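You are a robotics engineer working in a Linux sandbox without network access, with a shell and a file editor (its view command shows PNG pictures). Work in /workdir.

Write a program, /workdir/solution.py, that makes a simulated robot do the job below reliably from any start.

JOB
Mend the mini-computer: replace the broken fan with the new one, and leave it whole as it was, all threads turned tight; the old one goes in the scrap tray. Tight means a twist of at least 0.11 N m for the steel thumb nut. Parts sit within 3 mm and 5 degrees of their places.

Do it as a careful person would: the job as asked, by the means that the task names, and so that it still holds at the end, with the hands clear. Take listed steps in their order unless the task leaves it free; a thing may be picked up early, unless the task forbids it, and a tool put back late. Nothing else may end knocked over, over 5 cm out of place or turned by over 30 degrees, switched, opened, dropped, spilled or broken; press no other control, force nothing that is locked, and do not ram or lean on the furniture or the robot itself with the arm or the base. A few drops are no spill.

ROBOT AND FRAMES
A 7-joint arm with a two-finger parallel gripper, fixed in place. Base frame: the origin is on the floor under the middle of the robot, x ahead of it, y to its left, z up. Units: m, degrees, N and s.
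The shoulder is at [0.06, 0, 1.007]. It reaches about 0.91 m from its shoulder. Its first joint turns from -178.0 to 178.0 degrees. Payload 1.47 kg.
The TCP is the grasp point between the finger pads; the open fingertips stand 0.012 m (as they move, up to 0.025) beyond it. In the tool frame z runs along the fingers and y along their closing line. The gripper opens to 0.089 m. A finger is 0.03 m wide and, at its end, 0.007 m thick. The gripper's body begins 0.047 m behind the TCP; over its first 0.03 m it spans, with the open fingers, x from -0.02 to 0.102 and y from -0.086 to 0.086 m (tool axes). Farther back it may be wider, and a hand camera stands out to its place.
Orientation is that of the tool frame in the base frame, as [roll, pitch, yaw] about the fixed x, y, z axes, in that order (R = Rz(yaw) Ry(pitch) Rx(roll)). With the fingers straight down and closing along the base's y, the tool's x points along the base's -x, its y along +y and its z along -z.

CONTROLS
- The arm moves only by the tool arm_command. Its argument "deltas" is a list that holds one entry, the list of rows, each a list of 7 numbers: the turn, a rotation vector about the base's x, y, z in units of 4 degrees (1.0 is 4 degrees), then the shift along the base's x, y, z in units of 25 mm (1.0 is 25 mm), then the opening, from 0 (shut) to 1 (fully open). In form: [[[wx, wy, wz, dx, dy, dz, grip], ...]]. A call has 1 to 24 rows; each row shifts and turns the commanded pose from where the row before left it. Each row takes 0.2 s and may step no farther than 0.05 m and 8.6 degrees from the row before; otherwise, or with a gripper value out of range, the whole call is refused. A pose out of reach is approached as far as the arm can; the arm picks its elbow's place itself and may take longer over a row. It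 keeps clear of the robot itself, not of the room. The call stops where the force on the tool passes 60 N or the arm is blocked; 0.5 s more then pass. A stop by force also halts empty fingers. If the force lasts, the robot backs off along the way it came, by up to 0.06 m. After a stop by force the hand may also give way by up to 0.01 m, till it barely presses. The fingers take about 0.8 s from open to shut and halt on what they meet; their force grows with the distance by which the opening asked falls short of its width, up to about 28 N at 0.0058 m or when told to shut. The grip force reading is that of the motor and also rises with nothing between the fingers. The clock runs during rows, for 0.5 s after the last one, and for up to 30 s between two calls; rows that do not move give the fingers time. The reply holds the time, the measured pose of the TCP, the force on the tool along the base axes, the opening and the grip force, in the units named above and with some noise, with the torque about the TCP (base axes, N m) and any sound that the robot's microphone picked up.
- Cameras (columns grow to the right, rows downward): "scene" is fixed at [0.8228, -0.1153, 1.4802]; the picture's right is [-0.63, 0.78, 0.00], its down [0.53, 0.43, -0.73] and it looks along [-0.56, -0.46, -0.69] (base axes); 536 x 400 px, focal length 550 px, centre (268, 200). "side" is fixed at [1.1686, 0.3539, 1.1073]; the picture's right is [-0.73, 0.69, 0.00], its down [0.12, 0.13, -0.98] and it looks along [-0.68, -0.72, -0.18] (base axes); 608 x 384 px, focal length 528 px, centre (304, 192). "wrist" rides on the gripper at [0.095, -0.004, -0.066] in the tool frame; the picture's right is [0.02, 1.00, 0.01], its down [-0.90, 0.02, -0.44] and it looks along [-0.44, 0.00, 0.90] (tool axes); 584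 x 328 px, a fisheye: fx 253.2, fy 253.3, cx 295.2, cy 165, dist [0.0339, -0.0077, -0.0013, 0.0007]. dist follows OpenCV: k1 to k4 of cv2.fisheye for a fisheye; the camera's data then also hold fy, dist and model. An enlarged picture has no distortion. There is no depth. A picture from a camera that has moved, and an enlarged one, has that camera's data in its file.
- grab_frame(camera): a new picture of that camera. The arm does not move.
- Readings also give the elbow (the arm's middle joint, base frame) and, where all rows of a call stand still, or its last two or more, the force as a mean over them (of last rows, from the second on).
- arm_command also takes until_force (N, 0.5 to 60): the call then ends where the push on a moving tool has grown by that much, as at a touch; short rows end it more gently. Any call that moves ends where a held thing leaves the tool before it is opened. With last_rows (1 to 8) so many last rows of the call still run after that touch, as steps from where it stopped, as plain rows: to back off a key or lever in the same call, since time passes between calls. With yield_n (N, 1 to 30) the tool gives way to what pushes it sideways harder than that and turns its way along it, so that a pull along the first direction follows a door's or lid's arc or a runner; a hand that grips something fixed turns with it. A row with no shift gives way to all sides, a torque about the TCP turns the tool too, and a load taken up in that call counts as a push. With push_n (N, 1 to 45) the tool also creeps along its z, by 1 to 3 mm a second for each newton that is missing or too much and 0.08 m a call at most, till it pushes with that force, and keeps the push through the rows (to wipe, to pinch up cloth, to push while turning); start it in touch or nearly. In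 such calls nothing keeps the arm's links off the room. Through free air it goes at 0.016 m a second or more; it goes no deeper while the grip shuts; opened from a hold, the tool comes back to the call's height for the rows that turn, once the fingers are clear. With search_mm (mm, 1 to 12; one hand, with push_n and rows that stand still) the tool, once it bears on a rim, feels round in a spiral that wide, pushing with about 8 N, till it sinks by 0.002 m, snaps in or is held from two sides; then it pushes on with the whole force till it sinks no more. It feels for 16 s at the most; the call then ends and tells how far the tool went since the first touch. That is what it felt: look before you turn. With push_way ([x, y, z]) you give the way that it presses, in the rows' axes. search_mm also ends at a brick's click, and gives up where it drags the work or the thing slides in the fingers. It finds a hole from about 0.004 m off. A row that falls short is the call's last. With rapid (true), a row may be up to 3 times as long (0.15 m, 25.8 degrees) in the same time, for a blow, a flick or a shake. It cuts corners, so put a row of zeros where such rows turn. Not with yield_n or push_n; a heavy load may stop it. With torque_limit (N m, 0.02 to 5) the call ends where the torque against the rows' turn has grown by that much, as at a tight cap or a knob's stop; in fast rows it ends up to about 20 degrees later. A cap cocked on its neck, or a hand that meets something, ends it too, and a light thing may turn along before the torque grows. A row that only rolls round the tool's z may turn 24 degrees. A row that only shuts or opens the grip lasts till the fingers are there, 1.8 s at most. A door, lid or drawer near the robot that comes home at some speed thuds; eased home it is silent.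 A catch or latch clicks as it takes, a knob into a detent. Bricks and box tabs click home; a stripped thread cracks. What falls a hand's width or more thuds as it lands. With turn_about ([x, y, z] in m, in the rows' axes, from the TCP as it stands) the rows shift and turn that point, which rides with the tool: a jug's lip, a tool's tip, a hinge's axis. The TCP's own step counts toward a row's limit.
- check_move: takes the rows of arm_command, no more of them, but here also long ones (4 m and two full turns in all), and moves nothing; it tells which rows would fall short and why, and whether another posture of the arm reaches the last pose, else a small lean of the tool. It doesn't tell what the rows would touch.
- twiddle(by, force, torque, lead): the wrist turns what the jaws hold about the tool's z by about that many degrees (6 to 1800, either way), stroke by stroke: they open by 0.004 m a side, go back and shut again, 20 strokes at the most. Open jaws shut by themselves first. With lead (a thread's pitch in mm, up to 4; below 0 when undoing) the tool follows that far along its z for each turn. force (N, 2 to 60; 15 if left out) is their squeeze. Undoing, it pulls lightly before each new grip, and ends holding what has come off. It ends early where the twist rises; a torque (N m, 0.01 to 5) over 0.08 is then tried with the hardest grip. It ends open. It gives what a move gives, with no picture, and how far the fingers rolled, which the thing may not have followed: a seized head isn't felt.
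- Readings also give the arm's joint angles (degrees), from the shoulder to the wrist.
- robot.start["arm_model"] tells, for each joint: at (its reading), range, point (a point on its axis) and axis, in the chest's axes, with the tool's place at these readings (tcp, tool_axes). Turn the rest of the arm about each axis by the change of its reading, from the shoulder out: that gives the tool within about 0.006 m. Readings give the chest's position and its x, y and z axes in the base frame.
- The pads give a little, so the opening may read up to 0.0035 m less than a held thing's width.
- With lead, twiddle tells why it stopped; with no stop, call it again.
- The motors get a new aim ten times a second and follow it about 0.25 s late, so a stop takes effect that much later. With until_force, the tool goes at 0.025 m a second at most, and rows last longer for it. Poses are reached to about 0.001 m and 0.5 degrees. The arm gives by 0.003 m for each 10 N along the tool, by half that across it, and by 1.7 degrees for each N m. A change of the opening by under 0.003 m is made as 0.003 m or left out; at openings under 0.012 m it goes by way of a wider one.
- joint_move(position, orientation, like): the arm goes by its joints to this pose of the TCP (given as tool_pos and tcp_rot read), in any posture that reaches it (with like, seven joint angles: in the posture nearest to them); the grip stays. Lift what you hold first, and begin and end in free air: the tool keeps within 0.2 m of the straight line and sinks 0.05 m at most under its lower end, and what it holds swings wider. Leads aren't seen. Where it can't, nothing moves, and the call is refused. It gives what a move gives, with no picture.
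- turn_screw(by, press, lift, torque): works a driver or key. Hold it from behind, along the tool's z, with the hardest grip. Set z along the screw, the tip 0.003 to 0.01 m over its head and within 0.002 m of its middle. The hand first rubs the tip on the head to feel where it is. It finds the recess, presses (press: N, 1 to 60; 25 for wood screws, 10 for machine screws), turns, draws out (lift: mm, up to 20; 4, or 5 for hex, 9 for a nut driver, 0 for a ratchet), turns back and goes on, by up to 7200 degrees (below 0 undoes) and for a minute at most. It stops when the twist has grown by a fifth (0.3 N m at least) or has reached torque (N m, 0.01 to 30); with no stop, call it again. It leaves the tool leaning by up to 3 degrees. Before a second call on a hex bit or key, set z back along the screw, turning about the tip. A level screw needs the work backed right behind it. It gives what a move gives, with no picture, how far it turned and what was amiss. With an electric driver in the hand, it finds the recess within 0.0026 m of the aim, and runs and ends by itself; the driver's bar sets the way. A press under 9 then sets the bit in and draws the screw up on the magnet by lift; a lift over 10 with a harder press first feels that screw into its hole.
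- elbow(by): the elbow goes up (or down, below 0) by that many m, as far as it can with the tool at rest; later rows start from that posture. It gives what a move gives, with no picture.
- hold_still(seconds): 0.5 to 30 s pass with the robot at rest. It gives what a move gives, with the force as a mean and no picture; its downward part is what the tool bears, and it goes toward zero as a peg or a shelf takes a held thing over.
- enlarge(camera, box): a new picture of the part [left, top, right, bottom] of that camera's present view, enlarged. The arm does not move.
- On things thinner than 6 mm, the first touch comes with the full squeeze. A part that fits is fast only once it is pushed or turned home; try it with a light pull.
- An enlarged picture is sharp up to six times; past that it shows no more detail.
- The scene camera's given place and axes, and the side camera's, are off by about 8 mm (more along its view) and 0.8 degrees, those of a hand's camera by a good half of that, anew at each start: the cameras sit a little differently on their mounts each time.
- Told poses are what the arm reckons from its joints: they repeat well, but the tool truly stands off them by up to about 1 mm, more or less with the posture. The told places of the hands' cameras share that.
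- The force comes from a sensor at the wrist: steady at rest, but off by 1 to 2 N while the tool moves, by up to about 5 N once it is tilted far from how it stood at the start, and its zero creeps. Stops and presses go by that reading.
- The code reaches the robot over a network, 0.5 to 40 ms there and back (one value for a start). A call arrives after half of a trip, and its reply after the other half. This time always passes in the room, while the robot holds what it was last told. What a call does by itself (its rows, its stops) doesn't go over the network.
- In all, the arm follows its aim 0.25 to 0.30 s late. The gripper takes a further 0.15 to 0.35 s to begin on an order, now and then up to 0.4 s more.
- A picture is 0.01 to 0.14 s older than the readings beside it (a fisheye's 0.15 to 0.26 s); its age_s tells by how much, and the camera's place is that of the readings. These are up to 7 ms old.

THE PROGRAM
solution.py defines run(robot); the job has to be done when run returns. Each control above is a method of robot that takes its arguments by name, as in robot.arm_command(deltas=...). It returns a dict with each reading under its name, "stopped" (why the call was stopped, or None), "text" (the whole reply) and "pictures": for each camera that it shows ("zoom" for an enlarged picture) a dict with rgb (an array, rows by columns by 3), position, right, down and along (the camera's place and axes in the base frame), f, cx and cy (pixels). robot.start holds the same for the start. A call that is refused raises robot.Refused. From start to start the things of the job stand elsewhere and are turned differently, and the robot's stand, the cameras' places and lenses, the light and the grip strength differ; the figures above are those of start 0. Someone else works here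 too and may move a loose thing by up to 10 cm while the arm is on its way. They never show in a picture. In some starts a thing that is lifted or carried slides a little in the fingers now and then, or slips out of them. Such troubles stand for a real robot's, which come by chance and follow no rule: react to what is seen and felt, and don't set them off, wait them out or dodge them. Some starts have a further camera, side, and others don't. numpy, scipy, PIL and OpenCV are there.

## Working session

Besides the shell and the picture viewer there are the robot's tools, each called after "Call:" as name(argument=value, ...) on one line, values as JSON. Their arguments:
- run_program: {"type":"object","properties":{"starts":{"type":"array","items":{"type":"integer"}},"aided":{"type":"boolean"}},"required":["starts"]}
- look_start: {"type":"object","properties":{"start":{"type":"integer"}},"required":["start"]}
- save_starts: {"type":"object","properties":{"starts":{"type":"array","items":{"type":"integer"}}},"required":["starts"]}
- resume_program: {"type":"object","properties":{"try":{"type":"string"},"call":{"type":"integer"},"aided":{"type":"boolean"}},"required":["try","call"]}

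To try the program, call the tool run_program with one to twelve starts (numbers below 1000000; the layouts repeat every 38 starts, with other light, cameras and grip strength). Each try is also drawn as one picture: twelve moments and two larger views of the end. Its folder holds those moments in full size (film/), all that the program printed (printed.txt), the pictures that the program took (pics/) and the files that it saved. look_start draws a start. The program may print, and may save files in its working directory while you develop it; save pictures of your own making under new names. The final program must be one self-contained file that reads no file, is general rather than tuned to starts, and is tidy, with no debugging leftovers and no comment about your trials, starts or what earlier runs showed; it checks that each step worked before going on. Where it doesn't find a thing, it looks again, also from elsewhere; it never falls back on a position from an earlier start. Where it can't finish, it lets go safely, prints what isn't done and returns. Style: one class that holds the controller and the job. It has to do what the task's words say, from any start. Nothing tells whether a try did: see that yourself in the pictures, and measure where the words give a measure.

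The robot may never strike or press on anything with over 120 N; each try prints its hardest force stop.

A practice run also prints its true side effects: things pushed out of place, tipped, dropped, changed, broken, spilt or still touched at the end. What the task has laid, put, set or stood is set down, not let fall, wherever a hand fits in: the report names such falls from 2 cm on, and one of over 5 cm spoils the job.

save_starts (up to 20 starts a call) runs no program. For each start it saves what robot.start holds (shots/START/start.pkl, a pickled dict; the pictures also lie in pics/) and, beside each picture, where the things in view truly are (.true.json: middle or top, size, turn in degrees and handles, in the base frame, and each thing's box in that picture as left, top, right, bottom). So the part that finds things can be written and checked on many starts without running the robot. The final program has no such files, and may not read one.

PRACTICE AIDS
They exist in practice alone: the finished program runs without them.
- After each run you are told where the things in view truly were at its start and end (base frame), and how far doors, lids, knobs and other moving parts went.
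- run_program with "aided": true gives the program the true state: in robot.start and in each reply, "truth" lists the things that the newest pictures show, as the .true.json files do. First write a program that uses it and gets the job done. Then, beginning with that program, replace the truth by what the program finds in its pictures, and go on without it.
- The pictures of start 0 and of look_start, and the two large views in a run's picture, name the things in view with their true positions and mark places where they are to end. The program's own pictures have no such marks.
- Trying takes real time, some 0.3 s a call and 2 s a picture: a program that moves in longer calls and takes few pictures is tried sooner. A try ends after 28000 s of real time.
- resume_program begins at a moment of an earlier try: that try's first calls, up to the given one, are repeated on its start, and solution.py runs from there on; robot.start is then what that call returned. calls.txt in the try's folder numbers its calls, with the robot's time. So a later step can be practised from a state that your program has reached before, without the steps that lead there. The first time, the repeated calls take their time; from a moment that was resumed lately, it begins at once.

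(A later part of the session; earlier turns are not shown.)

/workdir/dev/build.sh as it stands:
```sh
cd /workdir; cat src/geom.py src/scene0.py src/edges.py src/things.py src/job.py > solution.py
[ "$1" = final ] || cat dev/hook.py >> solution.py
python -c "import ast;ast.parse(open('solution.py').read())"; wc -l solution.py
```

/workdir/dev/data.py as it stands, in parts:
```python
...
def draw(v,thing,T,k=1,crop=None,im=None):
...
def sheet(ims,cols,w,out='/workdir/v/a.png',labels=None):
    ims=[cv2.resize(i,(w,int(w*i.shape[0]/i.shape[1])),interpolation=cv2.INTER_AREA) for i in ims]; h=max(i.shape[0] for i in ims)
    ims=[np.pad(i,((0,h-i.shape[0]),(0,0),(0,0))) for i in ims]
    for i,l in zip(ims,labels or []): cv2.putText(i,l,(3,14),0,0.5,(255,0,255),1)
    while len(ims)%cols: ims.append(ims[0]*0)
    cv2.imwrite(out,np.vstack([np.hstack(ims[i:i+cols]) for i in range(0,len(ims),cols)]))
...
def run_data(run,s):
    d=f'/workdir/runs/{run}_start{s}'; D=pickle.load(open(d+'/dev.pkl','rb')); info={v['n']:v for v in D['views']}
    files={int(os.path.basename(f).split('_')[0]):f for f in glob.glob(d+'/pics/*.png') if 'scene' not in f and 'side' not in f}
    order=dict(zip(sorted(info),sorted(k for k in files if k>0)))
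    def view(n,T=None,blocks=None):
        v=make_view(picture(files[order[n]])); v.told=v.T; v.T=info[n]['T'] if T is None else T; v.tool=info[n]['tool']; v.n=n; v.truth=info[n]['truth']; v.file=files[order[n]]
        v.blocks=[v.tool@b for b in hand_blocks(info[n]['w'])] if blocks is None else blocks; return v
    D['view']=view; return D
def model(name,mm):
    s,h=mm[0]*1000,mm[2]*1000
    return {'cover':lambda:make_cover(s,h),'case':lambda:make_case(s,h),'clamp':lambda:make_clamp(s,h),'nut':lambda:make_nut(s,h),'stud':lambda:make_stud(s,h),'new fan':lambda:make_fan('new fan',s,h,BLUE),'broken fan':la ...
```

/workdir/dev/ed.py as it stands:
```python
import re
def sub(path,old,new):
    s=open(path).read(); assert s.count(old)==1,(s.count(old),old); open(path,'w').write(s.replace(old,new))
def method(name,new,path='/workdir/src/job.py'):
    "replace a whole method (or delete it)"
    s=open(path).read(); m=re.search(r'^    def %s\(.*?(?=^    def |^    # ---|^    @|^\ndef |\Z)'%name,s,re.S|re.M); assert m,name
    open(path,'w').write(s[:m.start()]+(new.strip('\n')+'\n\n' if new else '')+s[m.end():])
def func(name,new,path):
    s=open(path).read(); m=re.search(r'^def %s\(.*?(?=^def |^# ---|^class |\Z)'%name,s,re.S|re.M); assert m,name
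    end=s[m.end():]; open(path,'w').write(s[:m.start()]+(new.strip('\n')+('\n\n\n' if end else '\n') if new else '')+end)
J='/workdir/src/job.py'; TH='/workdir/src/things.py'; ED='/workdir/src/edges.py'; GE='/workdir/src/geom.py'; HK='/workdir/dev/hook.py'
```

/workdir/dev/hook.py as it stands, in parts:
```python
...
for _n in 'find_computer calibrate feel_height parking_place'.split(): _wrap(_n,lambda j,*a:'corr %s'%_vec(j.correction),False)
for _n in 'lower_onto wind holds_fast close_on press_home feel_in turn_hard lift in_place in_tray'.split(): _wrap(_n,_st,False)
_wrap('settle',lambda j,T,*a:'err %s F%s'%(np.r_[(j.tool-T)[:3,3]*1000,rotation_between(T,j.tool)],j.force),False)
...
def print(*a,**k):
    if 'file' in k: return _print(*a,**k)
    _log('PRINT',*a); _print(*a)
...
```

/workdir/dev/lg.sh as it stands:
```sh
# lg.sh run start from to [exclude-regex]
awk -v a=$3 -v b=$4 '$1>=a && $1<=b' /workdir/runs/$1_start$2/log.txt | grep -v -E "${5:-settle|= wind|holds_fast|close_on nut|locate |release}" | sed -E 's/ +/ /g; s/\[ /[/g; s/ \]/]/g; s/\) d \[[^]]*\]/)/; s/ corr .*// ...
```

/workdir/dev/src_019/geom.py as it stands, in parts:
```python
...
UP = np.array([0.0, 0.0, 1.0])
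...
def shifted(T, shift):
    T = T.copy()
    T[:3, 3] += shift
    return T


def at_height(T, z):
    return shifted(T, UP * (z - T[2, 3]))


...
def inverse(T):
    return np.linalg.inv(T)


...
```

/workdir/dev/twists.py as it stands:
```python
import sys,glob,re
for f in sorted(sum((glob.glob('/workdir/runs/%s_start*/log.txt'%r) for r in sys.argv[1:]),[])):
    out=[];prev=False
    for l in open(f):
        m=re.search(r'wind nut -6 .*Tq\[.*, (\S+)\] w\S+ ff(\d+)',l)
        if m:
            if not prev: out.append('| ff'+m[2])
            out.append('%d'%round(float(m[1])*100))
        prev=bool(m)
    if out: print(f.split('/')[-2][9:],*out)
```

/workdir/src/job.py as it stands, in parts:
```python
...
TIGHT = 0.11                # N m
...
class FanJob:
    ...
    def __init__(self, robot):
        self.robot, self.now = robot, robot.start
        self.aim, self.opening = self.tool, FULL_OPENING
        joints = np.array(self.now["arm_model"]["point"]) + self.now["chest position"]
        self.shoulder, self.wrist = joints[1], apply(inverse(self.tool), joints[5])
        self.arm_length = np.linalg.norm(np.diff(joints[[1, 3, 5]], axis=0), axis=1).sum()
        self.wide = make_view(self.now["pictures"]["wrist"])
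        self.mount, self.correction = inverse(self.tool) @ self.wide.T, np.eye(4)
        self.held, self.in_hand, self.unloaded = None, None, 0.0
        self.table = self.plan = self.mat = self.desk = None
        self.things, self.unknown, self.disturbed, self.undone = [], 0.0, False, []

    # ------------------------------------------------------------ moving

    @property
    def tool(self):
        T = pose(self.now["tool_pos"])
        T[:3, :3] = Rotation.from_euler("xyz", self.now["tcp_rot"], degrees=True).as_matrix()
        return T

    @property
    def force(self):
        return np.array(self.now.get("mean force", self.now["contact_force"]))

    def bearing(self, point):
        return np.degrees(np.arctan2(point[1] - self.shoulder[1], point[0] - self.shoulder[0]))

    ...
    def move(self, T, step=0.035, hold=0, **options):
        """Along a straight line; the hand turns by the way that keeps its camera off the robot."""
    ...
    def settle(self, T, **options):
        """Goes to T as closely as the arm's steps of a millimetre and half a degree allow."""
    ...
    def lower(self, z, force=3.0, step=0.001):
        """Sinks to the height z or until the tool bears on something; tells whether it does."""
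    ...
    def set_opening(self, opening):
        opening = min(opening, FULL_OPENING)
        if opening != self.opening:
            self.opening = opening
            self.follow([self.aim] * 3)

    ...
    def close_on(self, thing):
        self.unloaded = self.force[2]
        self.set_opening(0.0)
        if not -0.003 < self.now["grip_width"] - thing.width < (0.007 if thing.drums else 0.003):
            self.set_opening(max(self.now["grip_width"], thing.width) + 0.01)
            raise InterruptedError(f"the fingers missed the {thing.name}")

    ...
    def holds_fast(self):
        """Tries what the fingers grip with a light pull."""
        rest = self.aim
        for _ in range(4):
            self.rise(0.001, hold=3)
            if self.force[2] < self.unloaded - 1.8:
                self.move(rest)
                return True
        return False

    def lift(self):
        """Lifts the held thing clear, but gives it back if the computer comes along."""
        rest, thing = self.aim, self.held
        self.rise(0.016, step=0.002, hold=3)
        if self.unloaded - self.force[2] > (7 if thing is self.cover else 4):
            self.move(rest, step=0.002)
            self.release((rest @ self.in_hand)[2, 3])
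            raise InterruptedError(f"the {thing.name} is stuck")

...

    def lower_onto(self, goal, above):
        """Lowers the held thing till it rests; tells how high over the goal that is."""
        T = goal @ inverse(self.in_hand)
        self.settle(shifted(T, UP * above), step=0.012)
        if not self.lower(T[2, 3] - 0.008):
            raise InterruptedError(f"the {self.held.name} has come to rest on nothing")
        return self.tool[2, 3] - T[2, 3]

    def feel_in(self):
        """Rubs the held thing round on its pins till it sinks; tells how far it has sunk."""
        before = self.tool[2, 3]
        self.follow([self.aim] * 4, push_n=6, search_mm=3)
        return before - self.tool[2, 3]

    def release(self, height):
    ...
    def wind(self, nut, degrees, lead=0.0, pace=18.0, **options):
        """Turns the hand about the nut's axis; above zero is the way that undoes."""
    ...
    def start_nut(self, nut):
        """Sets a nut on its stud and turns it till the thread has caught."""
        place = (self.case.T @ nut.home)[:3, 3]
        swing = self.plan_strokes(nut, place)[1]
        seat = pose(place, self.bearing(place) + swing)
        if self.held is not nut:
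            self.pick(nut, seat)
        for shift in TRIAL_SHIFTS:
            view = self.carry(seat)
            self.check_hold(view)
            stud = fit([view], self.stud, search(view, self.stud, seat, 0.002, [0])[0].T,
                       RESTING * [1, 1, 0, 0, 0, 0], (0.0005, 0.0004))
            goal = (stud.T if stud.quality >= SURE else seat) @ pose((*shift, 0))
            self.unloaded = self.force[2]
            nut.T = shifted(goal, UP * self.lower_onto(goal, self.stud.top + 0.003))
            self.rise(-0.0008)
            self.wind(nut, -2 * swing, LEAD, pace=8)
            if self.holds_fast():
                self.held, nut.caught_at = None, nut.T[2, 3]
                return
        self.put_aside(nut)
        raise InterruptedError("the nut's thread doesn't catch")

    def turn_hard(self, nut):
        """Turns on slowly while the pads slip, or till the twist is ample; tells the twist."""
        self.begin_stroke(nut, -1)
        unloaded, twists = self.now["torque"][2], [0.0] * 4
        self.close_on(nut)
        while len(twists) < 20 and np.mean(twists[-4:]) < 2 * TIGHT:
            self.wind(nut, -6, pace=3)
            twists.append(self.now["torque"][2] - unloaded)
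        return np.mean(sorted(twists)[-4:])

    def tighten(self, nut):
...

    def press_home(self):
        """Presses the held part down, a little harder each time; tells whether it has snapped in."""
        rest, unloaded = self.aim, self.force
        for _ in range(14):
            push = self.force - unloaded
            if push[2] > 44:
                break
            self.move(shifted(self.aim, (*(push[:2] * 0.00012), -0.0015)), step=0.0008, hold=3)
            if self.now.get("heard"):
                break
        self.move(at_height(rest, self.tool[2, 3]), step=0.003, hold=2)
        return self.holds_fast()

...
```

```bash
cd /workdir && python dev/twists.py 019 026 | cut -c1-170; sh dev/lg.sh 026 8 765 812 "settle|= wind|locate |release|   \." | uniq | cut -c1-150 | awk '!s[$2$3$4$5]++'; sh dev/lg.sh 026 8 1075 1130 "= wind|locate |release|   \." | cut -c1-150 | awk '!s[$2$3$4$5]++'
```

```text
10 | ff28 11 -2 19 25 14 12 8 7 21 24 14 12 2 17 14 13 | ff28 7 9 11 13 17 16 21 14 7 10 17 18 11 7 10 16
11 | ff28 8 7 4 11 15 10 17 14 11 5 13 17 19 14 2 7 | ff28 8 10 12 20 20 16 7 7 16 13 13 6 6 15 19 11
12 | ff28 12 6 10 18 18 16 13 14 11 12 16 15 15 15 8 19 | ff28 11 13 19 23 15 19 15 7 5 18 15 18 12 13 27 19
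14 | ff28 4 16 9 13 15 14 16 19 21 15 16 7 20 26 15 18 | ff28 14 17 19 21 18 17 12 5 15 12 19 16 12 9 17 21
17 | ff28 17 20 11 12 7 14 27 17 11 13 11 17 26 17 13 5 | ff28 8 10 11 16 21 21 19 16 10 14 27 18 16 11 12 26
2 | ff28 9 17 20 20 25 16 13 13 25 25 17 19 12 23 26 24 | ff28 17 20 19 9 14 15 23 15 17 12 14 21 18 14 17 12
37 | ff27 17 21 22 21 27 22 21 14 21 28 24 24 | ff28 9 17 25 13 24 29 27 19 21 21 23 25 17 23 17 19
5 | ff28 9 15 14 10 9 7 8 13 13 11 7 8 17 9 13 9 | ff28 6 5 15 14 14 8 6 9 17 12 10 -3 8 16 14 10 | ff28 9 2 11 15 15 9 5 9 12 10 12 9 8 9 13 12 | ff28 10 9 7 17 14 12 7 
13 | ff28 10 11 17 16 16 14 6 10 19 21 15 9 13 17 15 17 | ff28 6 1 14 16 20 17 15 9 13 17 19 15 11 11 23 18
8 | ff28 7 13 24 27 45 | ff28 4 20 15 19 39 31
 771.3 fit clamp [510] q0.90 n148 (237.2 -365.5 780.0 y9.9) TRUE d[-0.2 -0.5 -0.] dy 0.1
 771.3 fit clamp [510] q0.95 n155 (236.6 -365.6 778.9 y9.9 t1.4) TRUE d[0.4 -0.4 1.1] dy 0.1
 771.3 fit clamp [510] q0.89 n146 (236.7 -365.6 779.4 y9.9) TRUE d[0.3 -0.4 0.6] dy 0.1
 773.3 = close_on clamp tool (235.9 -365.7 809.2 y9.6 t0.3) F[0.53 0.51 0.46] Tq[-0.07, 0.07, 0.01] w12.3
 773.3 = take_up clamp in_hand [0.88 0. -29.76 -0.2 -0.2 0.]
 776.2 = lift tool (236.0 -365.6 825.6 y9.6 t0.3) F[0.47 0.58 0.02] Tq[-0.08, 0.06, 0.01] w12.3
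 782.2 fit clamp [517] q0.89 n93 (337.8 -497.6 850.6 y9.6 t0.9) TRUE d[1.2 0.6 2.4] dy 0.4
 782.2 fit clamp [517] q0.66 n69 (337.9 -497.6 848.6 y9.6 t1.3) TRUE d[1.1 0.6 4.4] dy 0.4
 782.2 fit clamp [517] q0.50 n53 (343.2 -496.7 846.0 y9.7 t5.0) TRUE d[-4.2 -0.3 7.] dy 0.3
 782.2 = check_hold view517 in_hand [0.08 -0.08 -30.14 -0.2 0.64 -0.07]
 782.2 fit case [517] q0.94 n119 (316.5 -501.0 780.1 y9.8) TRUE d[0.5 0. -0.1] dy 0.2
 788.5 = lower_onto (339.6 -497.1 819.9 y9.8) 0.0120 -> 0.0067 tool (339.3 -497.4 856.7 y9.5 t0.4) F[0.1 0.3 0.4] Tq[-0.08, 0.12, 0.02] w12.3
 788.5 ## 522 arm_command snap stopped in row 4: it sank and bears again, or is held from two sides; the commanded pose is now the measured one [0.338
 790.9 = feel_in -> 0.0084 tool (338.1 -497.3 848.3 y9.8 t0.3) F[-1.41 1.35 3.33] Tq[-0.08, 0.01, 0.01] w12.3
1077.1 = settle (245.8 -657.5 829.2 y-5.1) err [0.3 0.27 -0.58 -0.11 -0.09 -0.1] F[0.35 0.22 0.1]
1081.8 fit nut [701] q0.91 n116 (246.8 -657.0 779.5 y24.9) TRUE d[0.2 0. 0.5] dy 14.1
1081.8 fit nut [701] q0.52 n58 (244.4 -656.6 779.5 y177.3) TRUE d[2.6 -0.4 0.5] dy 41.7
1081.8 fit nut [701] q0.47 n51 (244.9 -656.7 779.5 y24.9) TRUE d[2.1 -0.3 0.5] dy 14.1
1083.7 = close_on nut tool (246.3 -657.8 810.2 y-5.2 t0.1) F[0.5 0.23 0.43] Tq[-0.03, 0.05, 0.03] w17.2 ff27
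1083.7 = take_up nut in_hand [0.37 0. -30.66 0.1 0.1 0.]
1086.7 = lift tool (245.7 -657.5 827.1 y-5.2 t0.1) F[0.47 0.35 -0.26] Tq[-0.07, 0.05, 0.02] w17.2
1092.0 fit nut [708] q0.95 n103 (250.2 -574.8 860.0 y36.2 t0.7) TRUE d[0.8 0.8 1.] dy 44.8
1092.0 fit nut [708] q0.67 n74 (252.4 -573.0 864.3 y36.1 t9.9) TRUE d[-1.4 -1. -3.3] dy 44.9
1092.0 fit nut [708] q0.41 n45 (252.5 -572.7 860.4 y36.2 t5.1) TRUE d[-1.5 -1.3 0.6] dy 44.8
1092.0 fit nut [708] q0.38 n40 (255.1 -571.2 859.1 y36.2 t1.7) TRUE d[-4.1 -2.8 1.9] dy 44.8
1092.0 = check_hold view708 in_hand [-0.21 0.02 -30.88 0.24 0.72 0.]
1092.0 search stud 708 ['0.80 (252.1 -573.7 843.1 y36.3)'] from (250.6 -574.5 843.1 y36.3) 0.0s
1092.0 fit stud [708] q0.79 n22 (252.3 -573.5 843.1 y36.3) 
1093.3 = settle (252.0 -573.6 882.8 y36.3 t0.8) err [0.15 0.45 -0.35 0.01 0.04 -0.14] F[0.59 0.41 -0.1]
1097.4 = lower_onto (252.3 -573.5 843.1 y36.3) 0.0088 -> 0.0049 tool (251.1 -574.0 878.9 y35.9 t0.1) F[-2. -1.1 1.] Tq[-0.08, 0.12, 0.03] w17.2
1110.5 = holds_fast -> False tool (252.1 -573.4 881.6 y-179.7 t0.6) F[0.32 0.31 0.08] Tq[-0.06, 0.0, 0.02] w17.2
1120.2 fit nut [725] q0.98 n108 (251.1 -572.9 861.1 y36.3 t6.0) TRUE d[-0.1 -0.1 -0.1] dy 45.7 tilt 7
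1120.2 fit nut [725] q0.71 n79 (252.6 -571.6 864.9 y36.3 t5.4) TRUE d[-1.6 -1.4 -3.9] dy 45.7 tilt 7
1120.2 fit nut [725] q0.46 n51 (251.7 -572.0 860.2 y36.3 t6.1) TRUE d[-0.7 -1. 0.8] dy 45.7 tilt 7
1120.2 fit nut [725] q0.49 n53 (251.5 -572.4 856.6 y36.2 t10.3) TRUE d[-0.5 -0.6 4.4] dy 45.8 tilt 7
1120.2 = check_hold view725 in_hand [0.86 0.03 -30.93 0.37 -5.25 -0.01]
1120.2 search stud 725 ['0.77 (252.3 -573.2 843.1 y36.3)'] from (250.6 -574.5 843.1 y36.3) 0.0s
1120.2 fit stud [725] q0.67 n20 (252.5 -573.2 843.1 y36.3) 
1122.7 = settle (254.0 -571.9 882.7 y36.3 t5.3) err [0.03 0.36 -0.25 0.01 -0.06 0.16] F[0.43 0.3 -0.34]
1125.7 = lower_onto (252.5 -573.2 843.1 y36.3) 0.0088 -> 0.0048 tool (254.1 -571.4 878.8 y36.5 t5.1) F[1. 0.3 0.4] Tq[-0.04, 0.03, 0.02] w17.6
```

```bash
cd /workdir && cat > /tmp/s1.py <<'EOF'
exec(open('/workdir/dev/data.py').read())
ims=[];labs=[]
for d in sorted(glob.glob('/workdir/runs/026_start*'))+sorted(glob.glob('/workdir/runs/019_start*')):
    run,s=os.path.basename(d).split('_start'); D=run_data(run,s); seen=0
    for f in D['fits']:
        if f['name']=='stud' and seen<(3 if s=='8' else 2):
            seen+=1; v=D['view'](*f['views'][0]); th=model('stud',f['mm']); im=draw(v,th,f['T'],k=3,crop=5.5); ims.append(im); labs.append(f"{s}:{v.n} q{f['q']:.2f}")
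sheet(ims[:21],7,225,labels=labs)
EOF
python /tmp/s1.py; cat dev/threads.py; python dev/threads.py 019 026 | cut -c1-200
```

```text
import sys,glob,re
for f in sorted(sum((glob.glob('/workdir/runs/%s_start*/log.txt'%r) for r in sys.argv[1:]),[])):
    out=[];best=(0,'');on=False;n=0
    for l in open(f):
        if 'start_nut' in l: on=True
        if not on: continue
        m=re.search(r'fit nut (\[\d+\]) q(\S+).*TRUE d\[(.*?)\]',l)
        if m and (m[1]!=best[1] or float(m[2])>best[0]): best=(float(m[2]),m[1],','.join(m[3].split()))
        m=re.search(r'= lower_onto.*-> (\S+) tool.* t(\S+)\)',l)
        if m: out.append('[%s] gap%.1f t%s'%(best[2] if len(best)>2 else '',float(m[1])*1000,m[2])); n=0
        m=re.search(r'= feel_in.*-> (\S+) tool',l)
        if m: out.append('felt%.1f'%(float(m[1])*1000))
        m=re.search(r'holds_fast.*-> (\w)',l)
        if m: out.append(m[1])
        m=re.search(r'wind nut (-\d+) .*-> (\w)',l)
        if m:
            n-=int(m[1])
            if m[2]=='T': out.append('seat@%d;'%n)
    if out: print(f.split('/')[-2][9:],*out)
10 [-0.8,-0.9,-0.1] gap3.4 t0.4 T seat@1728; [-1.3,-0.6,-0.4] gap3.6 t0.2 T seat@1728;
11 [-0.9,-0.7,-0.8] gap5.3 t0.4 T seat@2160; [-0.5,-1.4,-0.8] gap5.1 t0.3 T seat@2160;
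12 [-1.5,-1.8,-0.2] gap6.1 t0.6 T seat@2376; [-2.3,-2.1,-0.5] gap6.3 t0.3 T seat@2376;
14 [-0.1,-0.4,-0.3] gap3.6 t0.2 T seat@1728; [-0.9,-0.7,-0.6] gap3.9 t0.0 T seat@1728;
17 [-0.9,0.9,-1.1] gap3.2 t2.9 T seat@1728; [-0.5,-0.4,-1.3] gap4.4 t0.1 T seat@1944;
2 [-0.5,-1.3,-0.2] gap4.4 t0.3 T seat@1944; [-0.4,-1.1,-0.6] gap4.3 t0.2 T seat@1944;
37 [0.,-0.1,-0.1] gap4.2 t0.0 T seat@2376; [3.9,0.,3.3] gap1.7 t28.2 F [1.9,-0.2,1.7] gap1.9 t28.3 F [1.7,0.1,1.6] gap1.9 t28.2 F [1.7,0.3,1.5] gap1.8 t28.3 F [1.7,-0.,1.3] gap1.6 t28.4 F [3.8,-0.8,2.
5 [-0.5,-1.,-0.8] gap4.1 t0.3 T seat@2160; seat@2472; seat@2784; seat@3096; seat@3408; [-3.8,-1.8,-2.9] gap6.3 t0.4 F [-3.3,-2.1,-2.6] gap6.5 t0.3 F [-3.2,-1.7,-2.4] gap7.6 t0.5 F
13 [0.2,-0.2,0.9] gap3.9 t0.8 T seat@2160; [-0.2,-0.4,0.6] gap3.7 t0.8 T seat@2160;
8 [0.5,-0.1,1.1] gap4.1 t0.8 T seat@2376; [0.8,0.8,1.] gap4.9 t0.1 F [-0.1,-0.1,-0.1] gap4.8 t5.1 T seat@2376;
```

View /workdir/v/a.png

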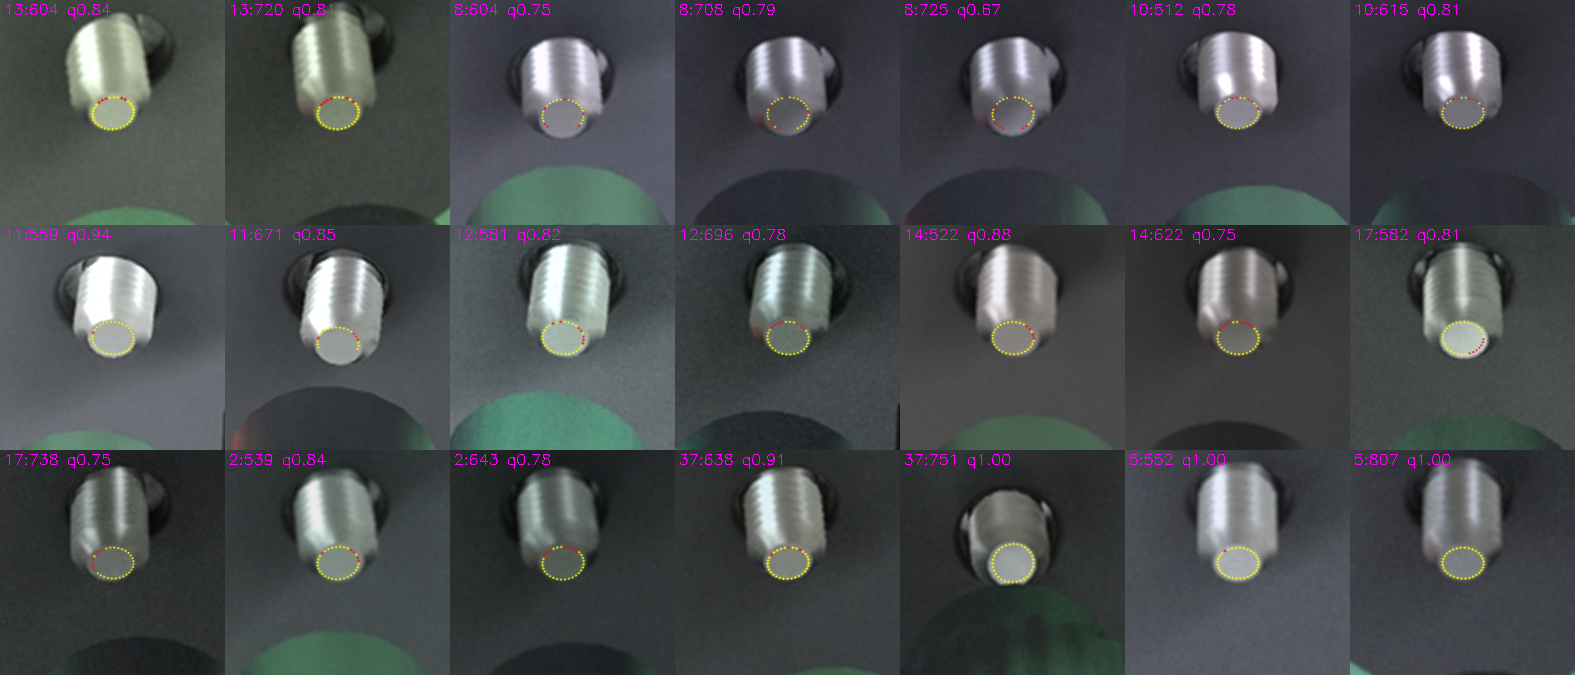

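```bash
cd /workdir && python - <<'EOF'
exec(open('/workdir/dev/ed.py').read())
method('lower_onto','''
    def lower_onto(self, goal, above):
        """Lowers the held thing till it rests, giving way to a chamfer; tells the gap to the goal."""
        T = goal @ inverse(self.in_hand)
        self.settle(shifted(T, UP * above), step=0.012)
        self.unloaded = self.force
        for remaining in (2, 1, 0):
            if not self.lower(T[2, 3] - 0.008):
                raise InterruptedError(f"the {self.held.name} has come to rest on nothing")
            aside = self.load * (1, 1, 0)
            if np.linalg.norm(aside) < 1.3 or not remaining:
                return self.tool[2, 3] - T[2, 3]
            self.move(shifted(self.aim, 0.0009 * aside / np.linalg.norm(aside)), hold=2)
''')
sub(J,'''    def bearing(self''','''    @property
    def load(self):
        return self.force - self.unloaded

    def bearing(self''')
sub(J,'''        self.unloaded = self.force[2]
        self.set_opening(0.0)''','''        self.unloaded = self.force
        self.set_opening(0.0)''')
sub(J,'if self.force[2] < self.unloaded - 1.8:','if -self.load[2] > 1.8:')
sub(J,'if self.unloaded - self.force[2] > (7','if -self.load[2] > (7')
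sub(J,'''            self.unloaded = self.force[2]
            nut.T = shifted(goal, UP * self.lower_onto(goal, self.stud.top + 0.003))
''','''            self.lower_onto(goal, self.stud.top + 0.003)
            nut.T = self.aim @ self.in_hand
''')
sub(J,'''            self.unloaded = self.force[2]
            gap =''','''            gap =''')
method('press_home','''
    def press_home(self):
        """Presses the held part down, a little harder each time; tells whether it has snapped in."""
        rest = self.aim
        for _ in range(14):
            if self.now.get("heard") or self.load[2] > 44:
                break
            self.move(shifted(self.aim, (*(self.load[:2] * 0.00012), -0.0015)), step=0.0008, hold=3)
        self.move(at_height(rest, self.tool[2, 3]), step=0.003, hold=2)
        return self.holds_fast()
''')
sub(J,'''[0.0] * 4
        self.close_on(nut)
        while len(twists) < 20 and np.mean(twists[-4:]) < 2 * TIGHT:
            self.wind(nut, -6, pace=3)
            twists.append(self.now["torque"][2] - unloaded)
        return np.mean(sorted(twists)[-4:])
''','''[0.0] * 3
        self.close_on(nut)
        for _ in range(16):
            self.wind(nut, -6, pace=3)
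            highest = sorted([*highest, self.now["torque"][2] - unloaded])[1:]
            if np.mean(highest) > 2 * TIGHT:
                break
        return np.mean(highest)
''')
sub(J,'unloaded, twists = self.now["torque"][2]','unloaded, highest = self.now["torque"][2]')
sub(J,'None, None, 0.0','None, None, self.force')
EOF
sh dev/build.sh; cat > dev/lint.py <<'EOF'
import ast,builtins,re
src=''.join(open(f'/workdir/src/{n}.py').read() for n in 'geom scene0 edges things job'.split()); t=ast.parse(src)
stores={n.id for n in ast.walk(t) if isinstance(n,ast.Name) and isinstance(n.ctx,ast.Store)}|{a.arg for a in ast.walk(t) if isinstance(a,ast.arg)}|{n.name for n in ast.walk(t) if isinstance(n,(ast.FunctionDef,ast.ClassDef,ast.ExceptHandler))}|{(a.asname or a.name) for a in ast.walk(t) if isinstance(a,ast.alias)}
glob={n.name for n in t.body if hasattr(n,'name')}|{x.id for n in t.body if isinstance(n,ast.Assign) for x in ast.walk(n) if isinstance(x,ast.Name) and isinstance(x.ctx,ast.Store)}|{(a.asname or a.name) for a in ast.walk(t) if isinstance(a,ast.alias)}
fs=[n for n in t.body if isinstance(n,ast.FunctionDef)]+[m for c in t.body if isinstance(c,ast.ClassDef) for m in c.body if isinstance(m,ast.FunctionDef)]
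for f in fs:
    st={n.id for n in ast.walk(f) if isinstance(n,ast.Name) and isinstance(n.ctx,ast.Store)}|{a.arg for a in ast.walk(f) if isinstance(a,ast.arg)}|{n.name for n in ast.walk(f) if isinstance(n,(ast.FunctionDef,ast.ExceptHandler)) and n is not f}
    ld={n.id for n in ast.walk(f) if isinstance(n,ast.Name) and isinstance(n.ctx,ast.Load)}
    if ld-st-glob-set(dir(builtins)): print('undefined',f.name,ld-st-glob-set(dir(builtins)))
    if st-ld-{'_','self',None}: print('unused local',f.name,st-ld-{'_','self'})
for n in sorted(glob|{f.name for f in fs}):
    if len(re.findall(r'\b%s\b'%n,src))<2 and n not in('run','__init__'): print('unused',n)
sa={n.attr for n in ast.walk(t) if isinstance(n,ast.Attribute) and isinstance(n.value,ast.Name) and n.value.id=='self' and isinstance(n.ctx,ast.Store)}|{f.name for f in fs}
print('no such attr',{n.attr for n in ast.walk(t) if isinstance(n,ast.Attribute) and isinstance(n.value,ast.Name) and n.value.id=='self'}-sa)
sig={f.name:f for f in fs}
for n in ast.walk(t):
    if isinstance(n,ast.Call):
        m=isinstance(n.func,ast.Attribute) and isinstance(n.func.value,ast.Name) and n.func.value.id=='self'; name=n.func.attr if m else getattr(n.func,'id',None)
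        if name in sig and not any(isinstance(a,ast.Starred) for a in n.args):
            a=sig[name].args; k=len(n.args)+m+len([w for w in n.keywords if w.arg in [x.arg for x in a.args]])
            if k<len(a.args)-len(a.defaults) or (k>len(a.args) and not a.vararg): print('bad call',name,n.lineno)
print('long lines',[i+1 for i,l in enumerate(src.split('\n')) if len(l)>100])
EOF
python dev/lint.py
```

```text
1648 solution.py
no such attr set()
long lines [198, 497, 547, 587, 1006, 1094, 1108, 1147, 1419, 1447]
```

```bash
cd /workdir && wc -l src/*.py && cat dev/build.sh && ls runs | tail -30
```

```text
  295 src/edges.py
  124 src/geom.py
  943 src/job.py
   51 src/scene0.py
  148 src/things.py
 1561 total
cd /workdir; cat src/geom.py src/scene0.py src/edges.py src/things.py src/job.py > solution.py
[ "$1" = final ] || cat dev/hook.py >> solution.py
python -c "import ast;ast.parse(open('solution.py').read())"; wc -l solution.py
019_start11
019_start12
019_start13
019_start14
019_start16
019_start17
019_start2
019_start31
019_start37
019_start5
019_start8
020_start16
021_start16
022_start16
023_start5
024_start5
025_start13
025_start15
025_start16
025_start18
025_start19
025_start3
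025_start31
025_start4
025_start5
025_start6
025_start8
025_start9
026_start13
026_start8
```

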